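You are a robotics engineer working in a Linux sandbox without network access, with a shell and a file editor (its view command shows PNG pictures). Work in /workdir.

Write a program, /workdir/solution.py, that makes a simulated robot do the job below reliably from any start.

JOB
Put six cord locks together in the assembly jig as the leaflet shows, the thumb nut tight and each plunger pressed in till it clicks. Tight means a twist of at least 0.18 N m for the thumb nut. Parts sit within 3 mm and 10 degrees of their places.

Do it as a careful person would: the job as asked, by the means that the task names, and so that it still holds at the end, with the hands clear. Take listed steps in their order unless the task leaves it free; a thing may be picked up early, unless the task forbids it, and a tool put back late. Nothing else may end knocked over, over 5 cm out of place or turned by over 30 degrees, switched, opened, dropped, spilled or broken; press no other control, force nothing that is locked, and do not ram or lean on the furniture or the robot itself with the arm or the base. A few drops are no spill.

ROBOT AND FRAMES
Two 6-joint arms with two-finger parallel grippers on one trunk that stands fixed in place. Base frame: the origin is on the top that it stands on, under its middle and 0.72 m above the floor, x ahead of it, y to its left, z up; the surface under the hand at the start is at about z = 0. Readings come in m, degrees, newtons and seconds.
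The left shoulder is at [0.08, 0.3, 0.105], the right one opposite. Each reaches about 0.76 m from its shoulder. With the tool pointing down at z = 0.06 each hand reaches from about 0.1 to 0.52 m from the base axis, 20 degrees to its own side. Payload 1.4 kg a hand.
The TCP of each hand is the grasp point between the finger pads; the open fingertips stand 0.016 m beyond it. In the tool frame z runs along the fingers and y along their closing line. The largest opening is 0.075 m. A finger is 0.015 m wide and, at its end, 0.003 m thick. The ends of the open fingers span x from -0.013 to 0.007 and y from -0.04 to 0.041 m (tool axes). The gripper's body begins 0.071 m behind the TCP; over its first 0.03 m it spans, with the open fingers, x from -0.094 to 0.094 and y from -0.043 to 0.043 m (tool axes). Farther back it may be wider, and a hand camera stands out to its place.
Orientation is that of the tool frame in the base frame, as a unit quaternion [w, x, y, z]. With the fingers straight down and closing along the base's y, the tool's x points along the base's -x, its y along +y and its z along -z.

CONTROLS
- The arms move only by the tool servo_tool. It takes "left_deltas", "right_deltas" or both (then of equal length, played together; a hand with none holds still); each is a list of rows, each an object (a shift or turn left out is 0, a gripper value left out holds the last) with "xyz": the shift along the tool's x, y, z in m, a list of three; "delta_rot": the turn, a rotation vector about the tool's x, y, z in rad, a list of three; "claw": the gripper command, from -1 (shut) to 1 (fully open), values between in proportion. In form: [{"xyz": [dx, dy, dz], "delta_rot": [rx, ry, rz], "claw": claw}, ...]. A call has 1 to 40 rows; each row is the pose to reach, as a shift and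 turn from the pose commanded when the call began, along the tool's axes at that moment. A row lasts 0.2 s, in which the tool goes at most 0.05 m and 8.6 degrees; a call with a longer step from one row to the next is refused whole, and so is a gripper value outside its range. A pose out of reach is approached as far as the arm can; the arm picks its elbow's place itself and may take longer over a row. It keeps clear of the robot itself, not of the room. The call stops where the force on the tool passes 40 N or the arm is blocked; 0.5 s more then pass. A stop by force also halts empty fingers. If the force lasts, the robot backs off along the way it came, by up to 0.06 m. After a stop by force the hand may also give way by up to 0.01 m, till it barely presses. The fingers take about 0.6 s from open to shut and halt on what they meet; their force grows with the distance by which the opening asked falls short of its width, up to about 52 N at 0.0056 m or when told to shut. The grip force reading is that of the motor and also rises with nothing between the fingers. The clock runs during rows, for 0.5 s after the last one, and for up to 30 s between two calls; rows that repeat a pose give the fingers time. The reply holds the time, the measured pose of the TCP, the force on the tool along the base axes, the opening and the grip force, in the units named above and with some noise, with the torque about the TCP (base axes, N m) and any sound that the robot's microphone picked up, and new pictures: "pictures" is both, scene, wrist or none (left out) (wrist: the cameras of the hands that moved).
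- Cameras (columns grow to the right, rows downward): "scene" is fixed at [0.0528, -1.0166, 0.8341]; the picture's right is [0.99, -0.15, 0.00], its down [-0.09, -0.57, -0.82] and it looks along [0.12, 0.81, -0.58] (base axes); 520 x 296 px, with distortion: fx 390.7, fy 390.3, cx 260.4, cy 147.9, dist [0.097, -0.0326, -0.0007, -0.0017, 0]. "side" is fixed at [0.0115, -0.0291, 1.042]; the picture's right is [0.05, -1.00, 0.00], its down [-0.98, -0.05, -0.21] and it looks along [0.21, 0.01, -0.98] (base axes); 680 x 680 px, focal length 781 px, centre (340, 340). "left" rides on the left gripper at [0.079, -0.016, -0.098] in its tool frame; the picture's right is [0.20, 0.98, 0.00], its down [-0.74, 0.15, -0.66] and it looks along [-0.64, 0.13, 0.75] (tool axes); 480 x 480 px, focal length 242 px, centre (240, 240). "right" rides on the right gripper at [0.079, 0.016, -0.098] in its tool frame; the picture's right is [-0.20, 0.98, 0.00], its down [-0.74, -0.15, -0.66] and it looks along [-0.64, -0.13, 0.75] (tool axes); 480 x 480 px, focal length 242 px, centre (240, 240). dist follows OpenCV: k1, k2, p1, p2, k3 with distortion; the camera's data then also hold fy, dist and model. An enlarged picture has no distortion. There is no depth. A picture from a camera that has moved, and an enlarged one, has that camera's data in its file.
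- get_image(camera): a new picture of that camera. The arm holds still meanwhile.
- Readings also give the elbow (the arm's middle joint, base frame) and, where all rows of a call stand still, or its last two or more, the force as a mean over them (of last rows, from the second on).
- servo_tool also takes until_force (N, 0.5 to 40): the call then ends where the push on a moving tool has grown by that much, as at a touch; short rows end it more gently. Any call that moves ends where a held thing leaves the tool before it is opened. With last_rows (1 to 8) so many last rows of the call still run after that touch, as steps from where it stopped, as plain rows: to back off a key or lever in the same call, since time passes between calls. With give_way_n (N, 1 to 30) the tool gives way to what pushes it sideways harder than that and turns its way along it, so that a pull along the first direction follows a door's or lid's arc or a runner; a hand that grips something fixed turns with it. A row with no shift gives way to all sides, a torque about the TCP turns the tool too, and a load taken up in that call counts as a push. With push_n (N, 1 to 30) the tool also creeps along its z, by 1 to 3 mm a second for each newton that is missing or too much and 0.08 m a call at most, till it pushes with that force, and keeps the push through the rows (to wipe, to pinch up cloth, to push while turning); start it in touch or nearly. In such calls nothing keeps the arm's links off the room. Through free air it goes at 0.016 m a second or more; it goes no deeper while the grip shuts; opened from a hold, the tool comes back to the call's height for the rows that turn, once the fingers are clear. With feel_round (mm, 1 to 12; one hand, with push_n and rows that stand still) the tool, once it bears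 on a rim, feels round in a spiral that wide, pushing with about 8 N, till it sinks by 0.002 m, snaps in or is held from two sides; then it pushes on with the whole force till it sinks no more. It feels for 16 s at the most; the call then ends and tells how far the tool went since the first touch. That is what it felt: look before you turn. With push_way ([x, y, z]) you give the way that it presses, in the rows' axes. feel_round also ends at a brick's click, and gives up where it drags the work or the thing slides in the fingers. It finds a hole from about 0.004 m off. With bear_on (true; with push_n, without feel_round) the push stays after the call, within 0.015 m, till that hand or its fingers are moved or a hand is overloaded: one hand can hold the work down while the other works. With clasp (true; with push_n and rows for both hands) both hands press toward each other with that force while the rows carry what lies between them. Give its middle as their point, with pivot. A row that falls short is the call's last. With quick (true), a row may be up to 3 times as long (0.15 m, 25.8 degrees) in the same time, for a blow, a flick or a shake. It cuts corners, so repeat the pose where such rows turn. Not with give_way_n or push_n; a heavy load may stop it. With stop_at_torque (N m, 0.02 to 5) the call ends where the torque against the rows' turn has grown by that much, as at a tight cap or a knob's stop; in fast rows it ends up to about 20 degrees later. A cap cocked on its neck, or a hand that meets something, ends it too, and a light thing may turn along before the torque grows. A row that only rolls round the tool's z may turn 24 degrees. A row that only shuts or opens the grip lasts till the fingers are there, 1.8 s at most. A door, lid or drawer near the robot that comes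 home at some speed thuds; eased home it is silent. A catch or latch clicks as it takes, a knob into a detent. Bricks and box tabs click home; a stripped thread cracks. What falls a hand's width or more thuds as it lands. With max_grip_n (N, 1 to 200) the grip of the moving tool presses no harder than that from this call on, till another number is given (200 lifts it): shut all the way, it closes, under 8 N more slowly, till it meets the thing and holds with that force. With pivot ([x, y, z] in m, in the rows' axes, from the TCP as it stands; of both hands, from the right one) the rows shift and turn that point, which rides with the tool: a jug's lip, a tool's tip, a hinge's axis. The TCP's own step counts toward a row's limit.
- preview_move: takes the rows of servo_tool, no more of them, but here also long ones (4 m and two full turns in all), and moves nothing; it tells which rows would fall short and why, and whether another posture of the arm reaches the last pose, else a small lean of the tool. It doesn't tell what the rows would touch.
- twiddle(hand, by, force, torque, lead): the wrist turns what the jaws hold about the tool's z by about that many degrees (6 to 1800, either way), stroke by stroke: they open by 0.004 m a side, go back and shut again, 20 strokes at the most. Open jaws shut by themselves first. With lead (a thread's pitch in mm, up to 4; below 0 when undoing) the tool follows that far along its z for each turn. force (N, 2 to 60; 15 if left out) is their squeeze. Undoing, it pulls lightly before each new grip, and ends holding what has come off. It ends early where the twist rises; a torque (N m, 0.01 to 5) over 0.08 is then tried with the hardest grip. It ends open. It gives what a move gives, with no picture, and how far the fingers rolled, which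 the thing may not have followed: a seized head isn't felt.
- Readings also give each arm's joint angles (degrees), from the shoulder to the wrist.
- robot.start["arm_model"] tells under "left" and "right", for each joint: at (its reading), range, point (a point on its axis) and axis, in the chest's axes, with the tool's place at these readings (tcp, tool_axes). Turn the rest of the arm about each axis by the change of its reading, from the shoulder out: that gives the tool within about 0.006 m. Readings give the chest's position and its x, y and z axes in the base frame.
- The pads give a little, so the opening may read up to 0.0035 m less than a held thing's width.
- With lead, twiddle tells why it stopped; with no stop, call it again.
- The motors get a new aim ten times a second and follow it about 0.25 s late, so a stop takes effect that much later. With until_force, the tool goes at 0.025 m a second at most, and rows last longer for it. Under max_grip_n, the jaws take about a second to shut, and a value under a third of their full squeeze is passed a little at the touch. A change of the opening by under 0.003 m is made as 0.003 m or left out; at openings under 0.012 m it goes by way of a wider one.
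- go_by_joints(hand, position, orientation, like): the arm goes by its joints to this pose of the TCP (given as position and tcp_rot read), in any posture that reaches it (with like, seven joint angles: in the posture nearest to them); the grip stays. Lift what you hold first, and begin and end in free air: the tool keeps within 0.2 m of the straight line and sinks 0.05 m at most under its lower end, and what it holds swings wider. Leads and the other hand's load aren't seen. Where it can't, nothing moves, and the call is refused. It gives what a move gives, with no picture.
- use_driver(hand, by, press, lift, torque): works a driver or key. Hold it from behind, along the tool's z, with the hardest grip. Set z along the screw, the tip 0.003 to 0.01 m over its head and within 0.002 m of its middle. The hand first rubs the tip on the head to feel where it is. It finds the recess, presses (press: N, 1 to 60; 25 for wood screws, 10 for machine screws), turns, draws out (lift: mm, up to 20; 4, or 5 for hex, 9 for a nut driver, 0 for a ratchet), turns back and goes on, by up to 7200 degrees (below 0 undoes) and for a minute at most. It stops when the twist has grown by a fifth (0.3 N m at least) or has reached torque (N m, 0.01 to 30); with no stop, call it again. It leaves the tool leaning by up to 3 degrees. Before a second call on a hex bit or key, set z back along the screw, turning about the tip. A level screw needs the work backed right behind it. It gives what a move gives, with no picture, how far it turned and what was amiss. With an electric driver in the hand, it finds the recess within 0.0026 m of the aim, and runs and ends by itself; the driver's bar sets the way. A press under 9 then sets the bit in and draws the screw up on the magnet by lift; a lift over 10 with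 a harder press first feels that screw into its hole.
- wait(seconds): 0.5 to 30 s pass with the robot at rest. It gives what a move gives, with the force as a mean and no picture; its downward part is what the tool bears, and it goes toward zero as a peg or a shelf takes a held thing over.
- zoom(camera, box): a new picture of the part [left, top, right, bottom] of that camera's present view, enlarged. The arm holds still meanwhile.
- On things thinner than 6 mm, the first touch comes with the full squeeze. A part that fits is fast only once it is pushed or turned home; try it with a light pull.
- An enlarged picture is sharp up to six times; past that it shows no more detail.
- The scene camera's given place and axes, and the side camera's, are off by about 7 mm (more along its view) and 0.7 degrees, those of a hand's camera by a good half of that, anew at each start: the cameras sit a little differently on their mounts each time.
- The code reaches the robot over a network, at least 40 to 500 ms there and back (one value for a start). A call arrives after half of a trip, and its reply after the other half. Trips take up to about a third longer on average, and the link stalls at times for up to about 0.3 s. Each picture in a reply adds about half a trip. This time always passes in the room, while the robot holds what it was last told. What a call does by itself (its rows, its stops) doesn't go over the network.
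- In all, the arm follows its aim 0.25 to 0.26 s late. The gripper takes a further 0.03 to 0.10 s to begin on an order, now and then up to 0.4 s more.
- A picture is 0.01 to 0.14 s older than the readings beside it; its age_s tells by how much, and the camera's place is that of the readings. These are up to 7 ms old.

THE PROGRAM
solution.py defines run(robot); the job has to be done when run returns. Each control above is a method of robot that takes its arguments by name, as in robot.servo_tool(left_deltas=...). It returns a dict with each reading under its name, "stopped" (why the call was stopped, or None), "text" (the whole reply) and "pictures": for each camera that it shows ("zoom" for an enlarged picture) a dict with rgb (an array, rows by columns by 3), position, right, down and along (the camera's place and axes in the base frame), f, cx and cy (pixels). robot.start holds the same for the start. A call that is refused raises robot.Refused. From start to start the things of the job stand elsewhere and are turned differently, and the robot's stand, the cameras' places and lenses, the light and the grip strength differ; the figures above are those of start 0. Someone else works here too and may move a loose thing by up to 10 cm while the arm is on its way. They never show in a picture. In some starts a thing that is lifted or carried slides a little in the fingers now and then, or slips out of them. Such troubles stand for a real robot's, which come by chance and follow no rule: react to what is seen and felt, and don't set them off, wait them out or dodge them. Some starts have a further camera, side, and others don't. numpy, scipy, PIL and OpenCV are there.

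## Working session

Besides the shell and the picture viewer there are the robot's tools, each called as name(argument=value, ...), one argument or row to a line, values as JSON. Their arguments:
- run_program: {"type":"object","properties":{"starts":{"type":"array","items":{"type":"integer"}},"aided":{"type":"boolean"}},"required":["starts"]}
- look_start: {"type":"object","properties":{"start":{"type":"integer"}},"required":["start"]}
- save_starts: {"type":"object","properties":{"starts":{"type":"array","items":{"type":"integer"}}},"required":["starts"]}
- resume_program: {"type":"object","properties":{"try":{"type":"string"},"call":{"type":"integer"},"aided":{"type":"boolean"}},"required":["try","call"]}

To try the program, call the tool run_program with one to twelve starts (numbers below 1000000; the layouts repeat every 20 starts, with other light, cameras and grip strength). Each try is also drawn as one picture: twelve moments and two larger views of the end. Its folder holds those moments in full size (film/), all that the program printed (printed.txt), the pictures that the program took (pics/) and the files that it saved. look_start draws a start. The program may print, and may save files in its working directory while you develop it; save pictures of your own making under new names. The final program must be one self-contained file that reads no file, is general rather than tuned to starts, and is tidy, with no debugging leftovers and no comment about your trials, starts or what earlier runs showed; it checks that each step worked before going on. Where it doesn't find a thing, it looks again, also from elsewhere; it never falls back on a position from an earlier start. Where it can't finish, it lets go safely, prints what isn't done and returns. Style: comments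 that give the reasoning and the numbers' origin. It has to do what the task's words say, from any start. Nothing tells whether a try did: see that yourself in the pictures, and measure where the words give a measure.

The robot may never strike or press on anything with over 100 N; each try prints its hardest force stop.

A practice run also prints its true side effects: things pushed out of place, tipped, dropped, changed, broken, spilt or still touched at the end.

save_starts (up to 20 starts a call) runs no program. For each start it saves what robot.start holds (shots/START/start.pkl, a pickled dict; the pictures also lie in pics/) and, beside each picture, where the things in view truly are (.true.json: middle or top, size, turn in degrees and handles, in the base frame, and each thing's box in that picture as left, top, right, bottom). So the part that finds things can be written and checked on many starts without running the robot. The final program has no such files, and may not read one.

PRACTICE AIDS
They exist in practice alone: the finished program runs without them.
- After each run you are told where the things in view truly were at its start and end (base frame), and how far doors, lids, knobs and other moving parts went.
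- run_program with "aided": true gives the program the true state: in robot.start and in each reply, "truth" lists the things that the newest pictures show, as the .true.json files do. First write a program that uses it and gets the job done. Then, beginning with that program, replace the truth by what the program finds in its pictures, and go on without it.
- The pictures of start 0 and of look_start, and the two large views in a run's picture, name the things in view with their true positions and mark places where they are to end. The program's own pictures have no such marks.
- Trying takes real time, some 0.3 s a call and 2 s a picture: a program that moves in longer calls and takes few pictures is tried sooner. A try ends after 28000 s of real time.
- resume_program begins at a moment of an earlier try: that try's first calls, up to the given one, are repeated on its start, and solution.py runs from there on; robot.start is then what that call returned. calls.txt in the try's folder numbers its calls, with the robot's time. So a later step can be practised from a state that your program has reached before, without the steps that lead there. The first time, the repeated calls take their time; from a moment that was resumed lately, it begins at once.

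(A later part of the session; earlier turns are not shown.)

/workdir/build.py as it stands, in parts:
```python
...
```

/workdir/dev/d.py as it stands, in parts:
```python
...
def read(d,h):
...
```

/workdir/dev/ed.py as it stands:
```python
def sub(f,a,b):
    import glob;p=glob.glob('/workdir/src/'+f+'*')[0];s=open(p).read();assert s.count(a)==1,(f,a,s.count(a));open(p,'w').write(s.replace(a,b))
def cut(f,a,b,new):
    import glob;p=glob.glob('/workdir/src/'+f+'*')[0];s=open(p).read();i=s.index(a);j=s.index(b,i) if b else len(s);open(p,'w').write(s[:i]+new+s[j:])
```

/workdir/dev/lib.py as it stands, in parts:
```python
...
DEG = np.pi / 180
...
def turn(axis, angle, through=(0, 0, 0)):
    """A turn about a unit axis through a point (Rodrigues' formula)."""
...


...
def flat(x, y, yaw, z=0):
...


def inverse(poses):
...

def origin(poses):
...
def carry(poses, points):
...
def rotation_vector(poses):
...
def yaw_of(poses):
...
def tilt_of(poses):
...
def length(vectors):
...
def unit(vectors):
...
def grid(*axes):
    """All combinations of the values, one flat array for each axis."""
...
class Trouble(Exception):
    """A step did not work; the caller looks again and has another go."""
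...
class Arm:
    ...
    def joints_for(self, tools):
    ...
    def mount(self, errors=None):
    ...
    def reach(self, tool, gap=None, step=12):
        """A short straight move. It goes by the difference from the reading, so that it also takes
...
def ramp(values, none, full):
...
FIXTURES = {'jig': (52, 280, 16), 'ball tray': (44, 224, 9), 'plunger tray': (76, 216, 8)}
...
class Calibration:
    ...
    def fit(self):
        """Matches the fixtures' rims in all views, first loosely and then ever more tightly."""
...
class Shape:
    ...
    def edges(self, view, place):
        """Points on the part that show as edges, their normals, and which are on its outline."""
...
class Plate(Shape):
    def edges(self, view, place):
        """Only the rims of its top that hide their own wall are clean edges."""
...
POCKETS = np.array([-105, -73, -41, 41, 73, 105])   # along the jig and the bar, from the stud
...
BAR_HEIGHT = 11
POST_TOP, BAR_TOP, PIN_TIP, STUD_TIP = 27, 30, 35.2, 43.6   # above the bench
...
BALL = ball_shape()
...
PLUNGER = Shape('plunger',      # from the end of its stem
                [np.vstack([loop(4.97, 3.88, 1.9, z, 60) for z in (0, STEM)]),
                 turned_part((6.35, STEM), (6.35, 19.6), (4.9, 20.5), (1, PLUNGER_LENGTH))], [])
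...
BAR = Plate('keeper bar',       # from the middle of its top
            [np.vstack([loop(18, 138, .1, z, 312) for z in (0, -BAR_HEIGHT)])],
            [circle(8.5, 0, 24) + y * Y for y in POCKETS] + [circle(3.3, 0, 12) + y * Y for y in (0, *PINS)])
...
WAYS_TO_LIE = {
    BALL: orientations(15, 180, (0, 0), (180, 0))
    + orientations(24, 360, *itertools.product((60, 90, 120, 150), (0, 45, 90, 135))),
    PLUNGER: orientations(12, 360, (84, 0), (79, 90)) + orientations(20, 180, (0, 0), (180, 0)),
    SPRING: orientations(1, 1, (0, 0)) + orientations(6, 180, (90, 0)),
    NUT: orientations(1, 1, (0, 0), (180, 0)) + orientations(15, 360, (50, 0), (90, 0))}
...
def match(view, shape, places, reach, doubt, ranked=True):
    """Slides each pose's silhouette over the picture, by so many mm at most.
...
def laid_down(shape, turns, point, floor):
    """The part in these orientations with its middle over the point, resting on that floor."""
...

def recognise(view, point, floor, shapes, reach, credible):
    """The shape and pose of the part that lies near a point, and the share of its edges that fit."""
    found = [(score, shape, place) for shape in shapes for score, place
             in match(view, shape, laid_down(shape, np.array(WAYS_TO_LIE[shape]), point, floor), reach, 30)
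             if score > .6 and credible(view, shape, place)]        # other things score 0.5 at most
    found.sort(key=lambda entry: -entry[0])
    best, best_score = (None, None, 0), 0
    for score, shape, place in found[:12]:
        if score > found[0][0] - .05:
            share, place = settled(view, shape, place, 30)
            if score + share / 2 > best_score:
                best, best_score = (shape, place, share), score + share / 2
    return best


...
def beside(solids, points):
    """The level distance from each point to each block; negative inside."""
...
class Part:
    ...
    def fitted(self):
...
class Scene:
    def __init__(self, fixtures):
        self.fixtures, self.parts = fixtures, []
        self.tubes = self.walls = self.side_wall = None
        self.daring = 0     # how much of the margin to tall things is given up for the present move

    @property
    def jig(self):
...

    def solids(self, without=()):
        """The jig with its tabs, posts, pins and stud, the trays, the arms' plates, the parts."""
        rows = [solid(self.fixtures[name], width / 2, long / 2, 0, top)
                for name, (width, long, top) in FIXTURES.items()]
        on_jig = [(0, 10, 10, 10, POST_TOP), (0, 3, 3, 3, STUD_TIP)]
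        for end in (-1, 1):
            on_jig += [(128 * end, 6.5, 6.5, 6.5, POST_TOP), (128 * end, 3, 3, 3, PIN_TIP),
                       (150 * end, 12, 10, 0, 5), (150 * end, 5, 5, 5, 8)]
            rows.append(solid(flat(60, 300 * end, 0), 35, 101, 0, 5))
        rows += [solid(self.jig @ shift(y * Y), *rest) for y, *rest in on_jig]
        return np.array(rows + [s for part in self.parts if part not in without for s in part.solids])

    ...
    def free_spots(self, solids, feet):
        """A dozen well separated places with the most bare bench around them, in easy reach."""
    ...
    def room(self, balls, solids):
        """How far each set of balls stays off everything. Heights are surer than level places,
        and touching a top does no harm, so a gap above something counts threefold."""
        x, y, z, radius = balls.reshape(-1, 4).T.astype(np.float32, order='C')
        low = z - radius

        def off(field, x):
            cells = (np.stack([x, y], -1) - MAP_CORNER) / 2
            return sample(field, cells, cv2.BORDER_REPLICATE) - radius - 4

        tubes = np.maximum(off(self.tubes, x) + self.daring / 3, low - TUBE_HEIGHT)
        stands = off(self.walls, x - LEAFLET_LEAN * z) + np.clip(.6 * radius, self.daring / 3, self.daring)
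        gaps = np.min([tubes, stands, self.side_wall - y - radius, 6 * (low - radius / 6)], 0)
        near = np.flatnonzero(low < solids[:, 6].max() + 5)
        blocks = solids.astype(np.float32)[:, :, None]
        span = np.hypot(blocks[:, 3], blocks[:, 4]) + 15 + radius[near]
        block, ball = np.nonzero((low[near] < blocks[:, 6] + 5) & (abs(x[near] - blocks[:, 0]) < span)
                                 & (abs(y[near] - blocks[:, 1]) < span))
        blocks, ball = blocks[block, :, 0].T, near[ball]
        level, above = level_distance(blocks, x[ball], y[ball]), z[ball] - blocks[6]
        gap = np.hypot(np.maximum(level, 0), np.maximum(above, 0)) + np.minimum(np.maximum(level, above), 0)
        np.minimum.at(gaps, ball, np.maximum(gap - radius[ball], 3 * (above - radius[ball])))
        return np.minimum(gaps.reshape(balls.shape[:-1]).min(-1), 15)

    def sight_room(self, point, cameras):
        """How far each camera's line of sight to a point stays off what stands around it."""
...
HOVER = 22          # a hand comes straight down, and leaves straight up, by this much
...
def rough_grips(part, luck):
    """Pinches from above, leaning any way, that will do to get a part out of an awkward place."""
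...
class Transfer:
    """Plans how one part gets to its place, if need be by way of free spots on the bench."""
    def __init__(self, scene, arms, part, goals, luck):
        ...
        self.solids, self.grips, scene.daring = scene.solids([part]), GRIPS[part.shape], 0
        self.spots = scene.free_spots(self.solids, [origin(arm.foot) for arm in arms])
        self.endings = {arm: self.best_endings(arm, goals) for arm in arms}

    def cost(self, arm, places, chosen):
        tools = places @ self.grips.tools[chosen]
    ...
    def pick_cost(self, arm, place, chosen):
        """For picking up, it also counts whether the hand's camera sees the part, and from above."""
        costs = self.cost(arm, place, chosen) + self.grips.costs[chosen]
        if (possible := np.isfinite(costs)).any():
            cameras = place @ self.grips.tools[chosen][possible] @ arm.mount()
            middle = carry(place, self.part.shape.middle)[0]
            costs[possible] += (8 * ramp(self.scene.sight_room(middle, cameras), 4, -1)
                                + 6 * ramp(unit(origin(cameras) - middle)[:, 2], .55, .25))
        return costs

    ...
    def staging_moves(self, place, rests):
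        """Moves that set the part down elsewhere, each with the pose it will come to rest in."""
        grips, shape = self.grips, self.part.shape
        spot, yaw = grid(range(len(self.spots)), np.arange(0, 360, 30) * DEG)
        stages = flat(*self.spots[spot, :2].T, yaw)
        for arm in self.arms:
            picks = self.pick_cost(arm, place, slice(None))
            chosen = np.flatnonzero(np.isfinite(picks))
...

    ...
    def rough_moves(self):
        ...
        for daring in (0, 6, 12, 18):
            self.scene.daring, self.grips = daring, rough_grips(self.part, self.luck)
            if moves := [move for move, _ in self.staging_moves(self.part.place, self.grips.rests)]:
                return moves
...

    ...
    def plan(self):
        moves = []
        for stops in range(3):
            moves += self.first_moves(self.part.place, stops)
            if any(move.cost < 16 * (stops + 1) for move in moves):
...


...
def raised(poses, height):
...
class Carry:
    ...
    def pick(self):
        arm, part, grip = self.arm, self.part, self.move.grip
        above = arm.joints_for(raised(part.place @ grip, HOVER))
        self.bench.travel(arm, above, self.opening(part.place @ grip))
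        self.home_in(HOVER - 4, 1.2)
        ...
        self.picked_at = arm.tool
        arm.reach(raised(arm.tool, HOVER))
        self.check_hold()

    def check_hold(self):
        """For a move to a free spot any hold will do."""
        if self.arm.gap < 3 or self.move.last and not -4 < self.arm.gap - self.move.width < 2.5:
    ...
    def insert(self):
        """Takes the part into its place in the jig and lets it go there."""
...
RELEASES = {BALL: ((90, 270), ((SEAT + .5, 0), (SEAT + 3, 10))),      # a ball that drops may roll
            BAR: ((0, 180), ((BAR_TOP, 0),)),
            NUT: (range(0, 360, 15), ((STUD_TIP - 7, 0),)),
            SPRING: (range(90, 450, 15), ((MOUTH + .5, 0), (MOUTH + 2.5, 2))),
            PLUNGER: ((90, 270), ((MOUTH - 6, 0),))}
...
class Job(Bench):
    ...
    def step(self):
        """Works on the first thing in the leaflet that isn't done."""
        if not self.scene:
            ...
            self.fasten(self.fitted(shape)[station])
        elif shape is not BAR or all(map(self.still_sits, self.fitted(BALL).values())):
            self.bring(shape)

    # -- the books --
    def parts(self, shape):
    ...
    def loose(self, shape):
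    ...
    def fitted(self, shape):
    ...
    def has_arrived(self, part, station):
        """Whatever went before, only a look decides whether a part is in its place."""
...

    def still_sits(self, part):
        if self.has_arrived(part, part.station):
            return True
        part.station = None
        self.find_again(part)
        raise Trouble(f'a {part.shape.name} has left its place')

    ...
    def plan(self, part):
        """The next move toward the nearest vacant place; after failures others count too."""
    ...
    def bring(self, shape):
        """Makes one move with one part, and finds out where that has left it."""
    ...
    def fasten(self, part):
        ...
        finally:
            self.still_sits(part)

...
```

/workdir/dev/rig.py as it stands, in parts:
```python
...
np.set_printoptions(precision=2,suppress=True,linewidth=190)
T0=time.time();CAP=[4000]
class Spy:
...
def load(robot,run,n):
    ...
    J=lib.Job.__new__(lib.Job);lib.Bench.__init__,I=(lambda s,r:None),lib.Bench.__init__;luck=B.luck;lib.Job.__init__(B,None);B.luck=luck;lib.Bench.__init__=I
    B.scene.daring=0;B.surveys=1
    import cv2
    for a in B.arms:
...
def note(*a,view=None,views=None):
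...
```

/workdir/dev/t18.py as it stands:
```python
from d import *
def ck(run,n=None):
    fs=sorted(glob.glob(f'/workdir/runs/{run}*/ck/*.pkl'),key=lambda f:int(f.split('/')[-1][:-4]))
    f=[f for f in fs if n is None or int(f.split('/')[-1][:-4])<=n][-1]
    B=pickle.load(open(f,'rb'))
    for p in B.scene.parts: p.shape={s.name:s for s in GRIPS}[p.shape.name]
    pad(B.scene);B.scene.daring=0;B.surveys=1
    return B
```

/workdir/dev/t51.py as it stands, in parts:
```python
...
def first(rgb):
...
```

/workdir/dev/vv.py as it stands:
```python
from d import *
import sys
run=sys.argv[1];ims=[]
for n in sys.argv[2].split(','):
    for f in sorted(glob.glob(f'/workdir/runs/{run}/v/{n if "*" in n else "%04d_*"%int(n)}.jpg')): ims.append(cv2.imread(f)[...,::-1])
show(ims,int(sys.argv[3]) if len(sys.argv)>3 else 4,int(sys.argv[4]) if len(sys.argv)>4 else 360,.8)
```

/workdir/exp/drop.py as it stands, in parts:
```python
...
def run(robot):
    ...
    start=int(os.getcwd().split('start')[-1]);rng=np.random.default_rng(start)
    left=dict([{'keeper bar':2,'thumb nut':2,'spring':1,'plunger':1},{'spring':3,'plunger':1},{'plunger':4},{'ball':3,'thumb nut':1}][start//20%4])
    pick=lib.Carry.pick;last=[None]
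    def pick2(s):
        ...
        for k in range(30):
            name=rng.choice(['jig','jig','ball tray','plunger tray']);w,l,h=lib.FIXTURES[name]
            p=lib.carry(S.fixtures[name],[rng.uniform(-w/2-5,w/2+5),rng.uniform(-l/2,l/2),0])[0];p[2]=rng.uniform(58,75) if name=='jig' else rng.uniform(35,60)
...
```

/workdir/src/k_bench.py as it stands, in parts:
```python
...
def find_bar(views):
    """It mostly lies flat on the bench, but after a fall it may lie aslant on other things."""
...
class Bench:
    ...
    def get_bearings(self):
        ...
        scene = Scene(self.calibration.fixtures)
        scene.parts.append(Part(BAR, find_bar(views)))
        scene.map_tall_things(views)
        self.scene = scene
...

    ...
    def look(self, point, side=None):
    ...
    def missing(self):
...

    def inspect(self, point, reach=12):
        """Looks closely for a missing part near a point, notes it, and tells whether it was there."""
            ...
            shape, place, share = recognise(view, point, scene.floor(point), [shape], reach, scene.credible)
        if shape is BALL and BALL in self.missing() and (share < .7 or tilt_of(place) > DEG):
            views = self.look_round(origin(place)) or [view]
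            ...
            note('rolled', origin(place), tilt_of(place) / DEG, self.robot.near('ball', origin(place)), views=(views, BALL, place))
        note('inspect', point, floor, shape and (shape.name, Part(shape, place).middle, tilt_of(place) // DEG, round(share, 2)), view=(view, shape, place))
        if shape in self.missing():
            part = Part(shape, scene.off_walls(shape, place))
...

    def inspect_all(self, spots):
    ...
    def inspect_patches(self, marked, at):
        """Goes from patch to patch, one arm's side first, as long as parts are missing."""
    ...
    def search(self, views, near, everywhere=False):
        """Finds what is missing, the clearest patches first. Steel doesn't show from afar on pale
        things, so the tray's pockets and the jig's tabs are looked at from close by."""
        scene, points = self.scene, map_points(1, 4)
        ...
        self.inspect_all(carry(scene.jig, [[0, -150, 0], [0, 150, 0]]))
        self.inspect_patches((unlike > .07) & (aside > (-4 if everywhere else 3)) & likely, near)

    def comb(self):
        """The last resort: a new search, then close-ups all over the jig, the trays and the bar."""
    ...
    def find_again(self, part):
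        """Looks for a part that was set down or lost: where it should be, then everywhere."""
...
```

View /workdir/v/a.png

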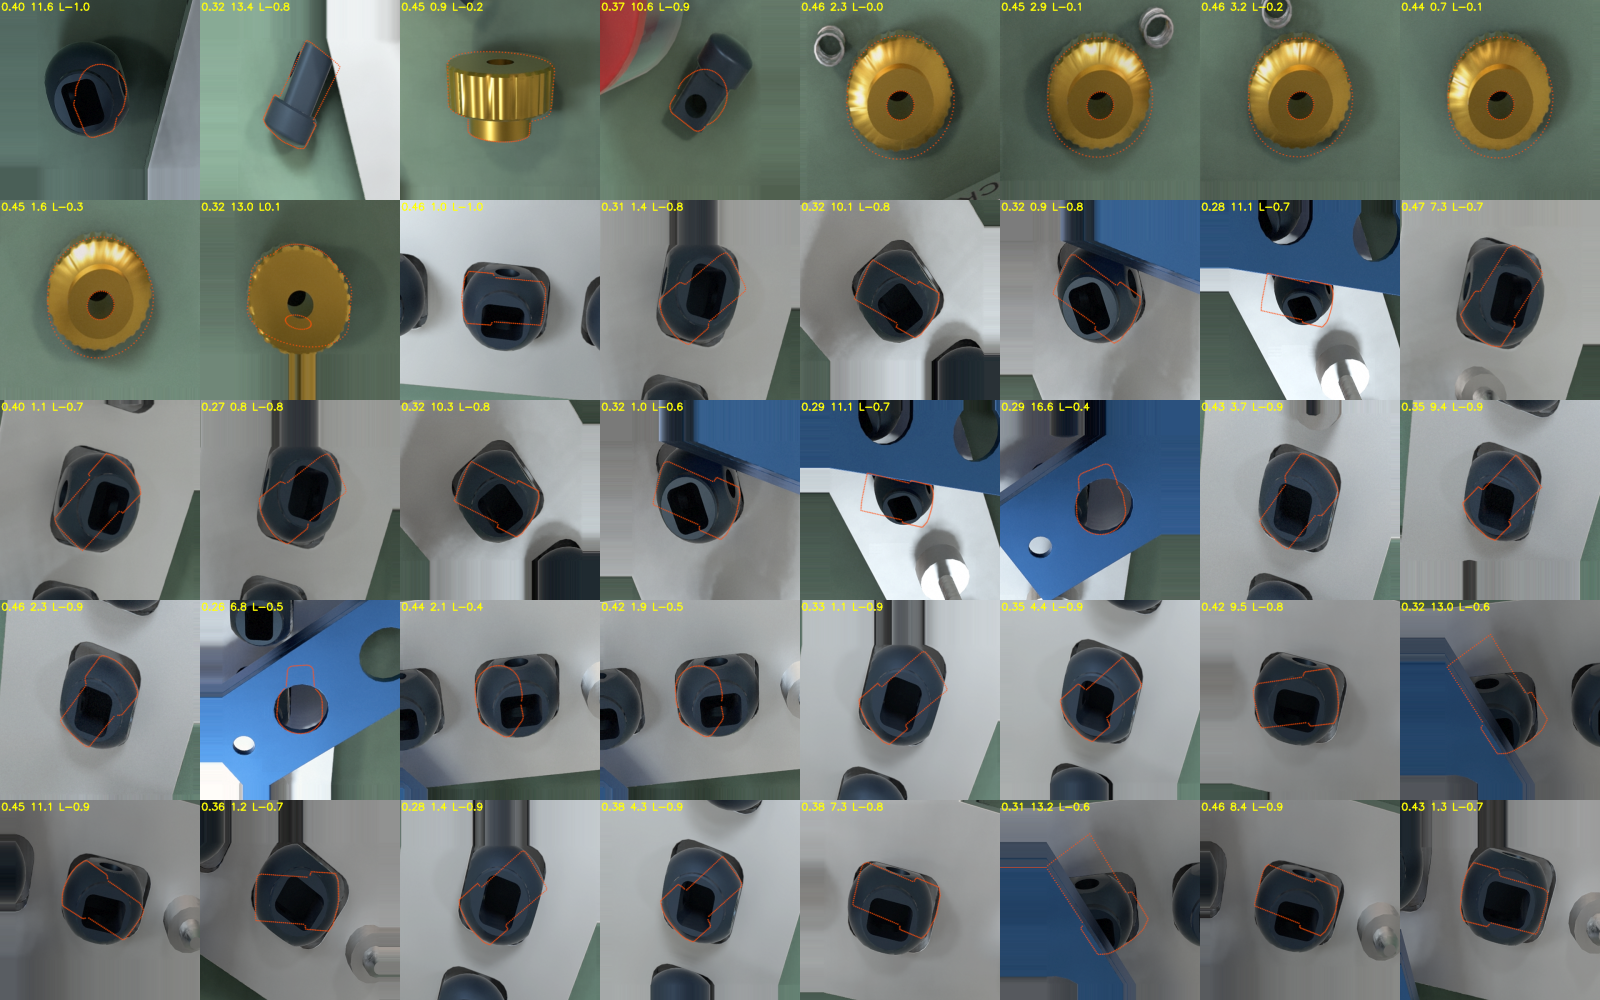

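```bash
cd /workdir && cat > /tmp/e1.py <<'E'
import sys; sys.path.insert(0,'dev')
from ed import sub,cut
s=open('src/k_bench.py').read()
a=s.index('    def inspect(self, point, reach=12):');b=s.index('        if shape is BALL and BALL in self.missing()')
s=s[:a]+'''    def identify(self, point, reach):
        """The shape and pose of what lies near a point, and the share of its edges that fit.
        What shows far off the point, or on another floor than was thought, gets another look."""
        scene = self.scene
        for _ in range(3):
            floor = scene.floor(point)
            # On the keeper bar, a dark part stands out from the holes only when seen aslant.
            side = unit(Z + .6 * scene.jig[:3, 1]) if floor > POST_TOP else None
            view = self.look(np.r_[point[:2], floor + 7], side)
            shape, place, share = recognise(view, point, floor, reach, scene.credible)
            note('inspect', point, floor, shape and (shape.name, Part(shape, place).middle, tilt_of(place) // DEG, round(share, 2)), view=(view, shape, place))
            sought, point = point, carry(place, shape.middle)[0] if shape else point
            if length((point - sought)[:2]) < 8 and scene.floor(point) == floor:
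                break
        # Glare on the bar, or a seated ball, can have a plunger's colour, but not half of its edges.
        if shape is PLUNGER and share < .5 and floor > 8:
            return None, None, 0
        return shape, place, share

    def inspect(self, point, reach=12):
        """Looks closely for a missing part near a point, notes it, and tells whether it was there."""
        scene = self.scene
        try:
            shape, place, share = self.identify(point, reach)
        except Trouble:
            return False
'''+s[b:]
a=s.index("        note('inspect', point, floor, shape and (shape.name, Part(shape, place).middle, tilt_of(place) // DEG, round(share, 2)), view=(view, shape, place))\n        if shape in")
s=s[:a]+s[s.index('\n',a)+1:]
open('src/k_bench.py','w').write(s)
sub('h_','''def recognise(view, point, floor, shapes, reach, credible):''','''def recognise(view, point, floor, reach, credible):''')
sub('h_','''    found = [(score, shape, place) for shape in shapes for score, place
             in match(view, shape, laid_down(shape, np.array(WAYS_TO_LIE[shape]), point, floor), reach, 30)''','''    found = [(score, shape, place) for shape, ways in WAYS_TO_LIE.items() for score, place
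             in match(view, shape, laid_down(shape, np.array(ways), point, floor), reach, 30)''')
sub('k_','''        """Finds what is missing, the clearest patches first. Steel doesn't show from afar on pale
        things, so the tray's pockets and the jig's tabs are looked at from close by."""''','''        """Finds what is missing, the clearest patches first. Only the mat is searched from afar, so
        the tray's pockets and the jig, from tab to tab, are looked at from close by."""''')
sub('k_','''        self.inspect_patches((unlike > .07) & (aside > (-4 if everywhere else 3)) & likely, near)
''','''        self.inspect_patches((unlike > .07) & (aside > (-4 if everywhere else 3)) & likely, near)
        self.inspect_all(carry(scene.jig, np.outer(np.linspace(-120, 120, 16), Y)))
''')
# the bar's bed
sub('k_','''        scene.parts.append(Part(BAR, find_bar(views)))
        scene.map_tall''','''        scene.add_bar(find_bar(views))
        scene.map_tall''')
sub('k_','''            scene.parts.append(Part(BAR, find_bar(views)))''','''            scene.add_bar(find_bar(views))''')
sub('i_','''        self.tubes = self.walls = self.side_wall = None
''','''        self.tubes = self.walls = self.side_wall = None
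        self.bed = None     # where the bar last lay on the bench: nowhere else is there room for it
''')
sub('i_','''    def solids(self, without=()):''','''    def add_bar(self, place):
        self.parts.append(Part(BAR, place))
        if self.bed is None or place[2, 3] == BAR_HEIGHT:
            self.bed = flat(*place[:2, 3], yaw_of(place))

    def hides_balls(self, part):
        return part.shape is BAR and beside(part.solids, carry(self.jig, np.outer(POCKETS, Y))).min() < 22

    def solids(self, without=()):''')
sub('i_','''        gaps = np.min([tubes, stands, self.side_wall''','''        mast = np.maximum(np.hypot(x, y) - radius - 64 + self.daring / 2, low - 44)     # its foot
        gaps = np.min([tubes, stands, mast, self.side_wall''')
sub('i_','''        self.daring = 0     #''','''        self.vain_picks = []    # the tool's poses
        self.daring = 0     #''')
sub('j_','''        self.spots = scene.free_spots(self.solids, [origin(arm.foot) for arm in arms])
''','''        spots = scene.free_spots(self.solids, [origin(arm.foot) for arm in arms])
        spot, yaw = grid(range(len(spots)), np.arange(0, 360, 30) * DEG)
        self.stages = scene.bed @ turn(Z, [0, np.pi]) if part.shape is BAR else flat(*spots[spot, :2].T, yaw)
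''')
sub('j_','''        grips, shape = self.grips, self.part.shape
        spot, yaw = grid(range(len(self.spots)), np.arange(0, 360, 30) * DEG)
        stages = flat(*self.spots[spot, :2].T, yaw)
''','''        grips, shape, stages = self.grips, self.part.shape, self.stages
''')
sub('j_','''        """For picking up, it also counts whether the hand's camera sees the part, and from above."""
        costs = self.cost(arm, place, chosen) + self.grips.costs[chosen]
        if (possible := np.isfinite(costs)).any():
            cameras = place @ self.grips.tools[chosen][possible] @ arm.mount()
            middle = carry(place, self.part.shape.middle)[0]
            costs[possible] += (8 * ramp(self.scene.sight_room(middle, cameras), 4, -1)
                                + 6 * ramp(unit(origin(cameras) - middle)[:, 2], .55, .25))
''','''        """For picking up, it also counts whether the hand's camera sees the part, and from above,
        and whether much the same pick has failed before."""
        costs = self.cost(arm, place, chosen) + self.grips.costs[chosen]
        if (possible := np.isfinite(costs)).any():
            tools = place @ self.grips.tools[chosen][possible]
            cameras, middle = tools @ arm.mount(), carry(place, self.part.shape.middle)[0]
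            costs[possible] += (8 * ramp(self.scene.sight_room(middle, cameras), 4, -1)
                                + 6 * ramp(unit(origin(cameras) - middle)[:, 2], .55, .25))
            for vain in self.scene.vain_picks:
                changes = inverse(vain) @ tools
                costs[possible] += (5 * ramp(length(origin(changes)), 25, 10)
                                    * ramp(length(rotation_vector(changes)) / DEG, 40, 10))
''')
sub('j_','''        for stops in range(3):
            moves +=''','''        for stops in range(int(self.scene.hides_balls(self.part)), 3):
            moves +=''')
sub('j_','''            self.scene.daring, self.grips = daring, rough_grips(self.part, self.luck)
''','''            self.scene.daring = daring
            if self.part.shape is not BAR:
                self.grips = rough_grips(self.part, self.luck)
''')
sub('m_','''        """Works on the first thing in the leaflet that isn't done."""''','''        """Works on the first thing in the leaflet that isn't done. The balls get a last look before
        the bar goes on; a bar that has fallen on them is laid aside for that."""''')
sub('m_','''        elif shape is not BAR or all(map(self.still_sits, self.fitted(BALL).values())):
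            self.bring(shape)
''','''            return
        if shape is BAR and not any(map(self.scene.hides_balls, self.loose(BAR))):
            for ball in self.fitted(BALL).values():
                self.check_seat(ball)
        self.bring(shape)
''')
sub('m_','''    def still_sits(self, part):
        if self.has_arrived(part, part.station):
            return True
        part.station = None
        self.find_again(part)
        raise Trouble(f'a {part.shape.name} has left its place')''','''    def check_seat(self, part):
        if not self.has_arrived(part, part.station):
            part.station = None
            self.find_again(part)
            raise Trouble(f'a {part.shape.name} has left its place')''')
sub('m_','self.still_sits(part)','self.check_seat(part)')
sub('l_','''        above = arm.joints_for(raised(part.place @ grip, HOVER))
''','''        self.scene.vain_picks.append(part.place @ grip)     # till it has worked
        above = arm.joints_for(raised(part.place @ grip, HOVER))
''')
sub('l_','''        arm.reach(raised(arm.tool, HOVER))
        self.check_hold()

    def check_hold''','''        arm.reach(raised(arm.tool, HOVER))
        self.check_hold()
        self.scene.vain_picks.pop()

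    def check_hold''')
E
python3 /tmp/e1.py && python3 build.py - && sed -i 's/pad(B.scene);B.scene.daring=0;/pad(B.scene);B.scene.daring=0;B.scene.__dict__.setdefault("vain_picks",[]);B.scene.__dict__.setdefault("bed",bed(fs[0]));/' dev/t18.py && cat >> dev/t18.py <<'E'
def bed(f):
    P=[p for p in pickle.load(open(f,'rb')).scene.parts if p.shape.name=='keeper bar'][0].place
    return flat(*P[:2,3],yaw_of(P))
E
python3 - <<'E'
s=open('/workdir/dev/rig.py').read()
s=s.replace("    B.scene.daring=0;B.surveys=1\n","""    B.scene.daring=0;B.surveys=1;B.scene.__dict__.setdefault('vain_picks',[])
    if not hasattr(B.scene,'bed'):
        f=min(os.listdir(f'/workdir/runs/{run}/ck'),key=lambda f:int(f[:-4]));P=[p for p in pickle.load(open(f'/workdir/runs/{run}/ck/{f}','rb')).scene.parts if p.shape.name=='keeper bar'][0].place
        B.scene.bed=lib.flat(*P[:2,3],lib.yaw_of(P))
""")
open('/workdir/dev/rig.py','w').write(s)
E
cd dev; cat > t82.py <<'E'
from t18 import *
lib.note=lambda *a,**k:None
for run,n in (('056_start5040',469),('056_start5040',542),('056_start5042',370),('056_start5042',451),('056_start5045',416),('056_start5048',377)):
    B=ck(run,n);S=B.scene;part=B.loose(BAR)[0];jig,(yaws,heights)=S.jig,RELEASES[BAR]
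    goals=[(jig@flat(0,0,yaw*DEG,z),c) for yaw in yaws for z,c in heights]
    T=Transfer(S,B.arms,part,goals,B.luck);t=time.time()
    print(run,n,part.middle,S.hides_balls(part),carry(part.place,BAR.points)[:,2].min(),[int(np.isfinite(T.pick_cost(a,part.place,slice(None))).sum()) for a in B.arms])
    try: m=T.plan();print('  ',S.daring,m.cost,m.last,m.arm.hand,m.width,origin(m.grip),time.time()-t)
    except Trouble as e: print('  ',e)
print(FIXTURES)
E
python3 t82.py
```

```text
056_start5040 469 [348.3   69.76  12.45] False -1.8821823290241646 [58, 13]
   0 6.022693705974728 True left 36.0 [0.   1.31 8.43] 0.04736590385437012
056_start5040 542 [303.35 -15.71  15.61] False 3.5968217285972557 [53, 56]
   0 4.973034583492266 True right 36.0 [ 0.  15.   8.5] 0.04954791069030762
056_start5042 370 [388.82  90.12  23.54] True -0.1682779840176991 [50, 6]
   0 12.365871304574295 False left 36.0 [-0.   -2.6   8.23] 0.10401797294616699
056_start5042 451 [324.51  61.97  21.67] True -1.2678491116714383 [38, 0]
   0 14.255633078160965 False left 36.0 [0.   1.31 8.43] 0.0888357162475586
056_start5045 416 [368.69 126.16  17.77] True -0.16220119337566885 [94, 6]
   0 13.647123174958468 False left 36.0 [-0.   -2.6   8.23] 0.11430549621582031
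056_start5048 377 [386.98 114.17  22.13] True -0.34309854766260983 [37, 4]
   0 15.514396418447193 False left 36.0 [-0.   -1.31  8.43] 0.09766650199890137
{'jig': (52, 280, 16), 'ball tray': (44, 224, 9), 'plunger tray': (76, 216, 8)}
```

```bash
cd /workdir && W=170 ./lg 056_start5040 469 812 'press' | head -70; cd dev; python3 vv.py 056_start5040 '05[45]*_[th]*,07[01]*_[th]*' 5 320
```

```text
469 barfit [0.5 0.4] [349.71 69.74 17.77] [-14.57 -1.85] -8.70
469 TROUBLE dropped for practice
473 measure 0.92 [-0.26 0.13 0.58] [0.38 -0.85 -0.69]
476 measure 0.91 [0.08 -0.04 -0.18] [0.52 -0.81 1.11]
479 measure 0.94 [-0.12 0.03 0.05] [0.3 -0.54 0.29]
482 measure 0.82 [-0.32 0.28 1.63] [1.07 0.06 -0.29]
487 measure 0.82 [0.13 -0.2 1.57] [-1.22 0.28 -2.61]
490 measure 0.94 [-0.35 -0.14 0.58] [-0.61 0.17 -2.64]
490 move keeper bar [348.3 69.76 12.45] 5.94 left True [-0.25 -0.03 0.97]
492 track 1 1.00 [-0.39 -0.53 1.41]
493 lag [0.59 0.05 -0.29]
494 track 1 1.00 [-0.91 -1.28 0.24]
495 lag [0.78 -0.6 0.07]
496 track 1 1.00 [-0.32 -0.24 -0.23]
497 lag [0.11 0.39 -0.49]
498 lag [0.23 -0.05 0.06]
499 track 1 1.00 [0.76 0.52 -0.07]
499 down [-0.89 -0.09 -0.46]
501 lag [-0.42 0.74 1.86]
502 DROP keeper bar jig [236.73 -11.65 68.99] [19.76 13.87 68.99]
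506 lag [-0.27 -0.09 0.01]
509 bar 0.16 [3.56 -0.5 4.18 3.98 -0.55 -0.81]
542 barfit [0.4 0.3] [302.21 -15.71 20.99] [11.81 1.22] -6.25
542 TROUBLE dropped for practice
546 measure 0.91 [-0.3 0.16 0.72] [0.52 -0.44 -0.15]
549 measure 0.88 [0.14 -0.06 -0.22] [0.64 -1.06 0.89]
552 measure 0.95 [-0.19 0.05 0.18] [0.3 -0.3 0.61]
555 measure 0.87 [-0.28 0.31 1.79] [0.85 -0.37 -1.01]
560 measure 0.82 [0.16 -0.18 1.46] [-1.25 0.25 -2.21]
563 measure 0.88 [-0.33 -0.13 0.5 ] [-0.62 -0.13 -2.14]
563 move keeper bar [303.35 -15.71 15.61] 5.47 right True [0.21 0.02 0.98]
566 track 1 0.83 [-0.67 -3.06 -1.03]
567 lag [-0.16 -0.44 0.86]
568 track 1 0.81 [0.11 -2.44 0.82]
569 lag [-0.29 -0.45 1.4 ]
570 track 1 0.83 [0.94 -0.76 -0.15]
571 lag [-1.42 0.03 0.38]
572 lag [-2.05 -0.18 -1.04]
573 lag [-1.11 -0.03 0.25]
574 lag [-1.21 -0.34 1.03]
575 lag [-1.51 0.51 1.17]
576 lag [-1.11 0.06 1.3 ]
577 track 1 0.87 [-1.13 0.93 0.18]
578 lag [-1.52 0.6 1.57]
579 track 1 0.86 [-0.2 0.5 0.15]
580 lag [-2.45 0.05 -0.01]
581 track 1 0.86 [-0.15 0.07 -0.28]
581 down [1. 0.38 1.84]
583 lag [-1.69 -0.43 2.08]
585 hold 35.90 0.92 [-2.68 -0.46 1.27] [4.64 0.78 0.37]
586 lag [-0.25 0.14 0.06]
587 lag [-0.21 0.29 -1.57]
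588 line [0.83 -0.58 1.95] [-0.16 -0.15 -0.46]
589 lag [-0.77 0.08 -2.59]
590 line [0.61 -0.16 1.4 ] [0.22 -0.35 -0.05]
591 lag [-1.2 0.19 -3.01]
592 line [0.66 -0.17 1.46] [-0.1 -0.14 0.03]
593 lag [-1.56 0.18 -3.73]
594 line [0.67 -0.14 1.46] [-0.11 -0.14 0.01]
595 lag [-1.43 0.06 -4.15]
596 line [0.36 -0.15 1.18] [-0.02 -0.24 0.15]
597 at [-1.22 -2.96 7.67] 17.70
598 lag [-1.14 0.6 0.45]
600 hold 35.90 0.91 [0.51 -0.23 -7.93] [3.34 4.56 -0.77]
601 lag [0.34 -0.33 -1.6 ]
602 lag [0.66 -0.25 -4.49]
603 line [-1.24 0.11 2.63] [0.59 0.23 0.08]
604 lag [1.73 -0.33 -6.8 ]
605 lag [1.59 -0.36 1.5 ]
607 lag [-1.15 -0.9 -1.31]Traceback (most recent call last):
  File "/workdir/dev/vv.py", line 6, in <module>
    show(ims,int(sys.argv[3]) if len(sys.argv)>3 else 4,int(sys.argv[4]) if len(sys.argv)>4 else 360,.8)
    ~~~~^^^^^^^^^^^^^^^^^^^^^^^^^^^^^^^^^^^^^^^^^^^^^^^^^^^^^^^^^^^^^^^^^^^^^^^^^^^^^^^^^^^^^^^^^^^^^^^^
  File "/workdir/dev/d.py", line 7, in show
    def show(ims,cols=4,size=400,gamma=.8,out='a'): mont([np.ascontiguousarray(i[...,::-1]) if i.ndim==3 else cv2.cvtColor(np.clip(i,0,255).astype(np.uint8),8) for i in ims],f'/workdir/v/{out}.png',cols,size,gamma)
                                                    ~~~~^^^^^^^^^^^^^^^^^^^^^^^^^^^^^^^^^^^^^^^^^^^^^^^^^^^^^^^^^^^^^^^^^^^^^^^^^^^^^^^^^^^^^^^^^^^^^^^^^^^^^^^^^^^^^^^^^^^^^^^^^^^^^^^^^^^^^^^^^^^^^^^^^^^^^^^^^^^^^^
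  File "/workdir/mont.py", line 13, in mont
    cv2.imwrite(out,np.vstack([np.hstack(ims[i:i+cols]) for i in range(0,len(ims),cols)]))
                    ~~~~~~~~~^^^^^^^^^^^^^^^^^^^^^^^^^^^^^^^^^^^^^^^^^^^^^^^^^^^^^^^^^^^^
    return _nx.concatenate(arrs, 0, dtype=dtype, casting=casting)
           ~~~~~~~~~~~~~~~^^^^^^^^^^^^^^^^^^^^^^^^^^^^^^^^^^^^^^^
ValueError: need at least one array to concatenate
```

View /workdir/v/a.png

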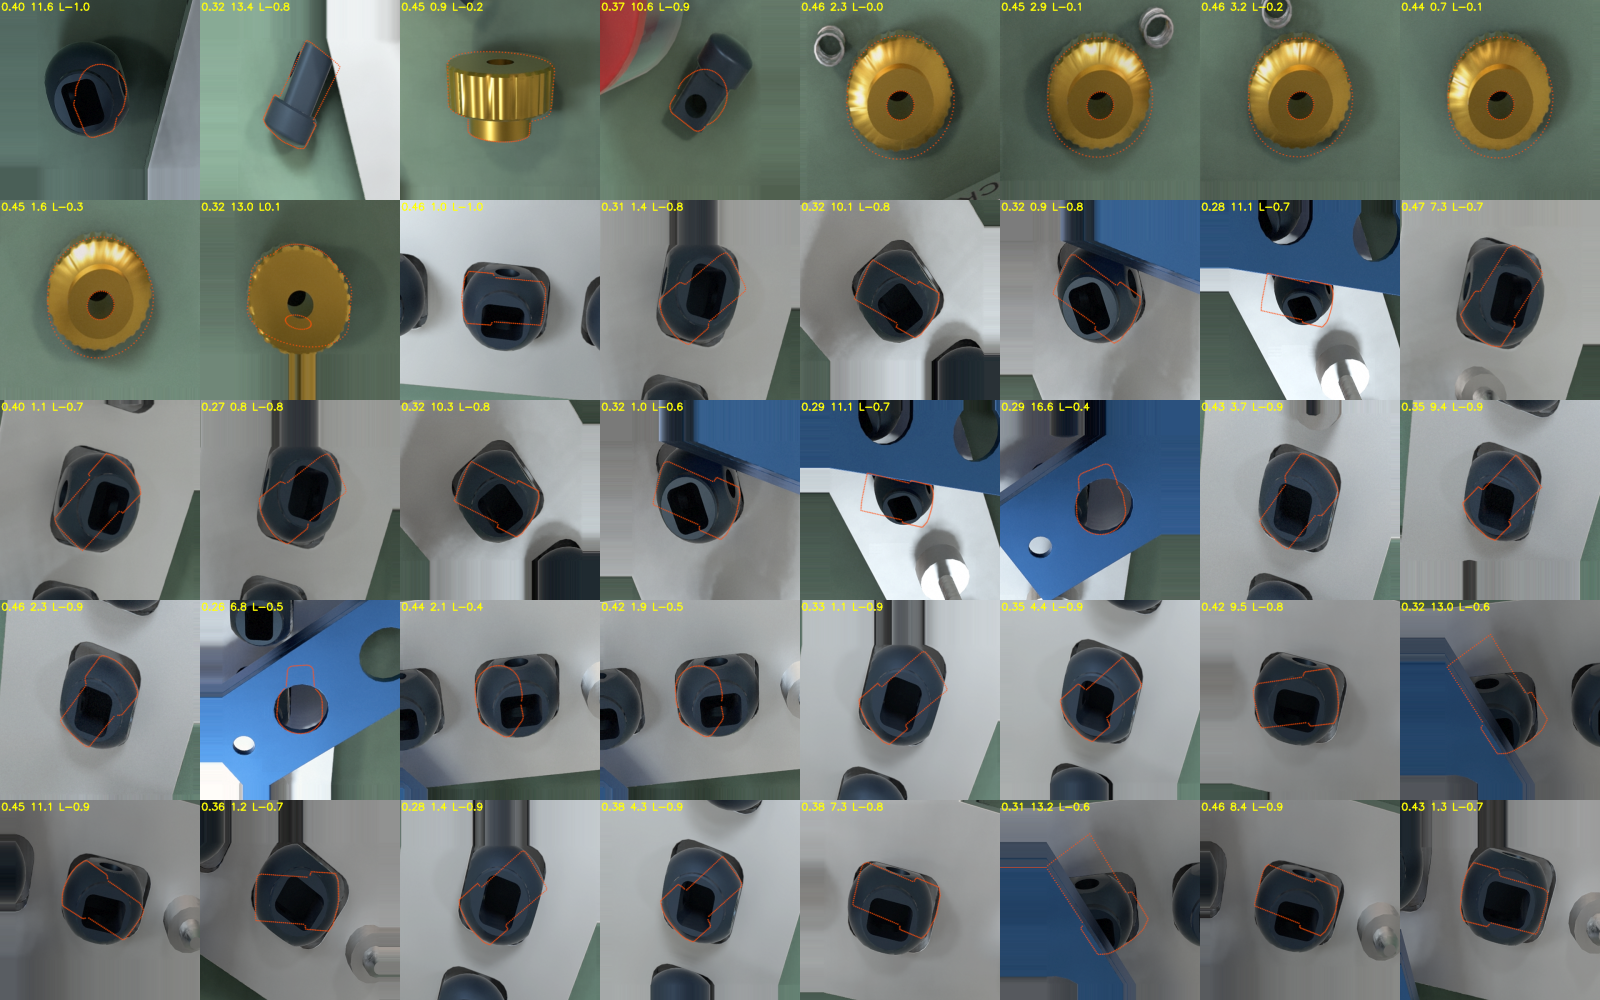

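```bash
cd /workdir/dev; python3 vv.py 056_start5040 '492,566,581,585,600' 3 480; W=170 ../lg 056_start5040 702 812 'lag' | grep -v measure | head -40
```

```text
702 barfit [0.41 0.3 ] [301.6 -14. 21. ] [14.01 1.17] -6.41
702 TROUBLE a move was refused: 1.08 is not a number from -1 to 1
723 move keeper bar [302.95 -14.03 15.67] 7.72 right True [0.24 0.02 0.97]
726 track 1 0.84 [0.22 -4.63 -1.42]
728 track 1 0.86 [0.88 -1.45 0.43]
730 track 1 0.86 [-0.19 -0.04 -0.04]
733 track 1 0.86 [-0.99 0.25 -0.04]
733 down [0.81 -0.67 -0.6 ]
737 hold 36.30 0.88 [-2.94 -0.64 0.74] [3.54 0.75 -0.39]
740 line [-0.35 -1.13 1.4 ] [-0.31 0.25 -0.3 ]
742 line [-0.44 -0.95 1.37] [-0.21 0.22 -0.29]
744 line [-0.34 -0.92 0.71] [0.05 0.03 -0.11]
746 line [-0.31 -0.85 0.62] [-0.02 -0.06 -0.18]
748 line [-0.3 -0.85 0.68] [-0.01 -0.07 -0.17]
750 line [-0.36 -0.86 0.69] [0.01 -0.05 -0.17]
752 line [-0.32 -0.86 0.7 ] [-0. -0.05 -0.08]
753 at [-2.11 -2.28 11.55] -6.40
756 hold 35.90 0.52 [4.28 0.34 -11.29] [1.55 2.62 -0.46]
759 line [0.18 0.17 1.78] [0.04 -0.2 0.37]
760 at [-2.34 -1.45 6.93] 20.30
763 hold 35.50 0.45 [0.53 0.83 -1.98] [-0.41 -1.57 0.04]
766 line [0.37 -0.4 0.89] [0.16 0.16 -0.34]
767 at [-1.42 -1.31 8.27] 25.50
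776 bar 0.07 [3.68 3.13 -1.98 4.3 3.13 -0.93]
809 barfit [0.4 0.3] [298.8 -13.06 20.52] [10.53 1.58] -7.74
809 TROUBLE the keeper bar doesn't go in
```

View /workdir/v/a.png

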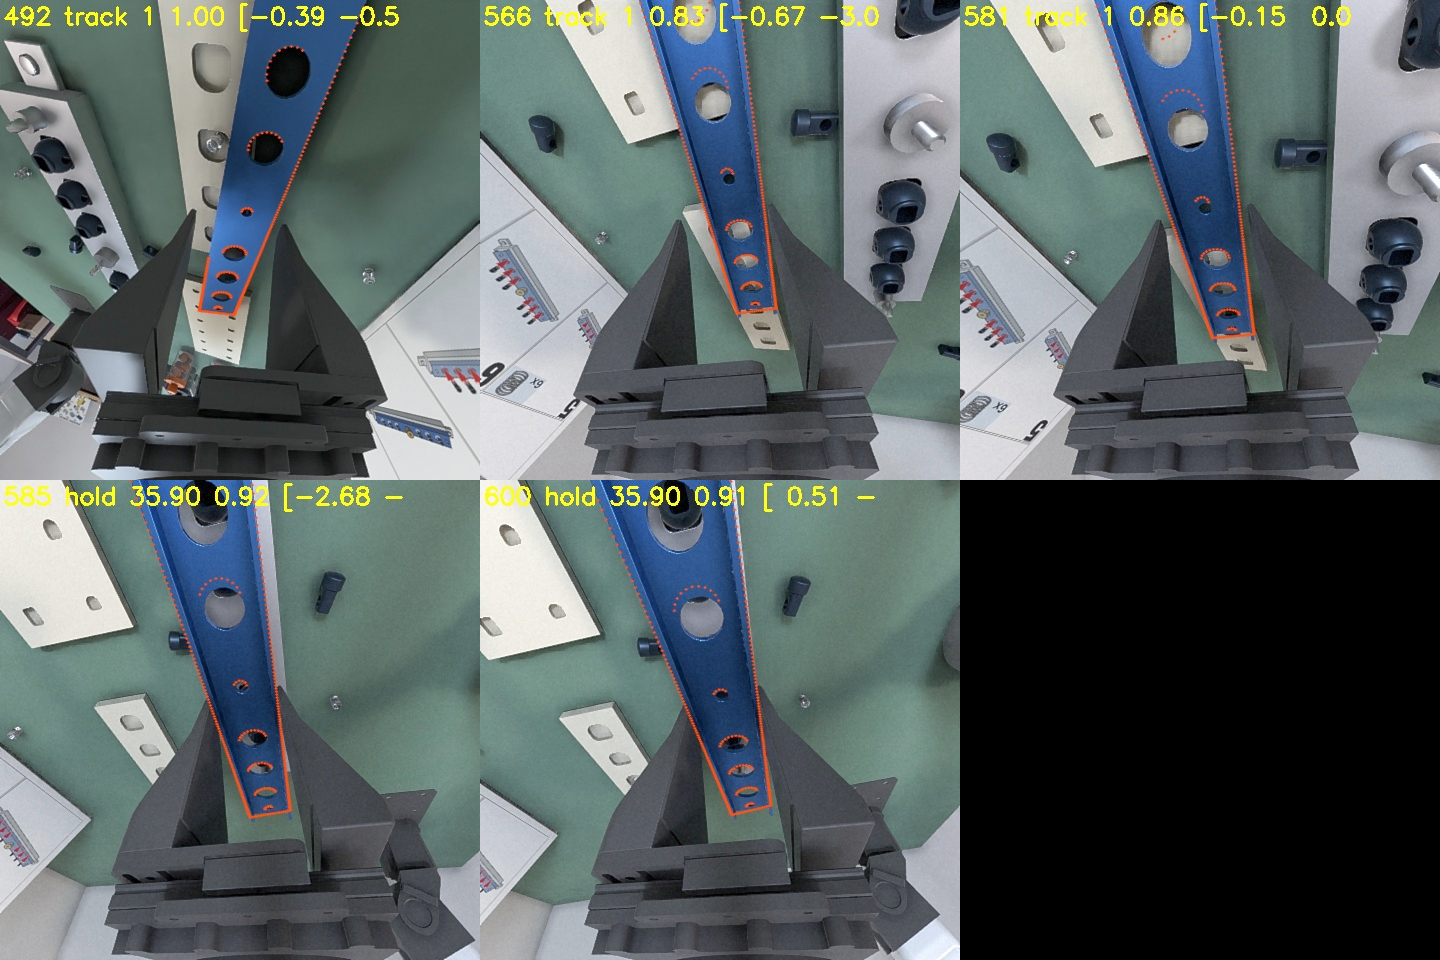

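```bash
cd /workdir && sed -i 's/CAP=\[4000\]/CAP=[4800]/' dev/rig.py && python3 - <<'E'
s=open('exp/drop.py').read()
s=s.replace("{'keeper bar':2,'thumb nut':2,'spring':1,'plunger':1}","{'keeper bar':1,'thumb nut':2,'spring':1,'plunger':1}").replace("rng.choice(['jig','jig','ball tray','plunger tray'])","rng.choice(['jig','jig','jig','jig','ball tray','plunger tray'])")
open('exp/drop.py','w').write(s)
E
for d in runs/0[0-3]* runs/04[0-8]*; do rm -rf $d/pics $d/film $d/ck; done; df -h . | tail -1; python3 build.py exp/drop.py; python3 -c "
import ast;ast.parse(open('solution.py').read())"; wc -l solution.py
```

```text
/dev/vda        252G   40G   42G  49% /
30 solution.py
```

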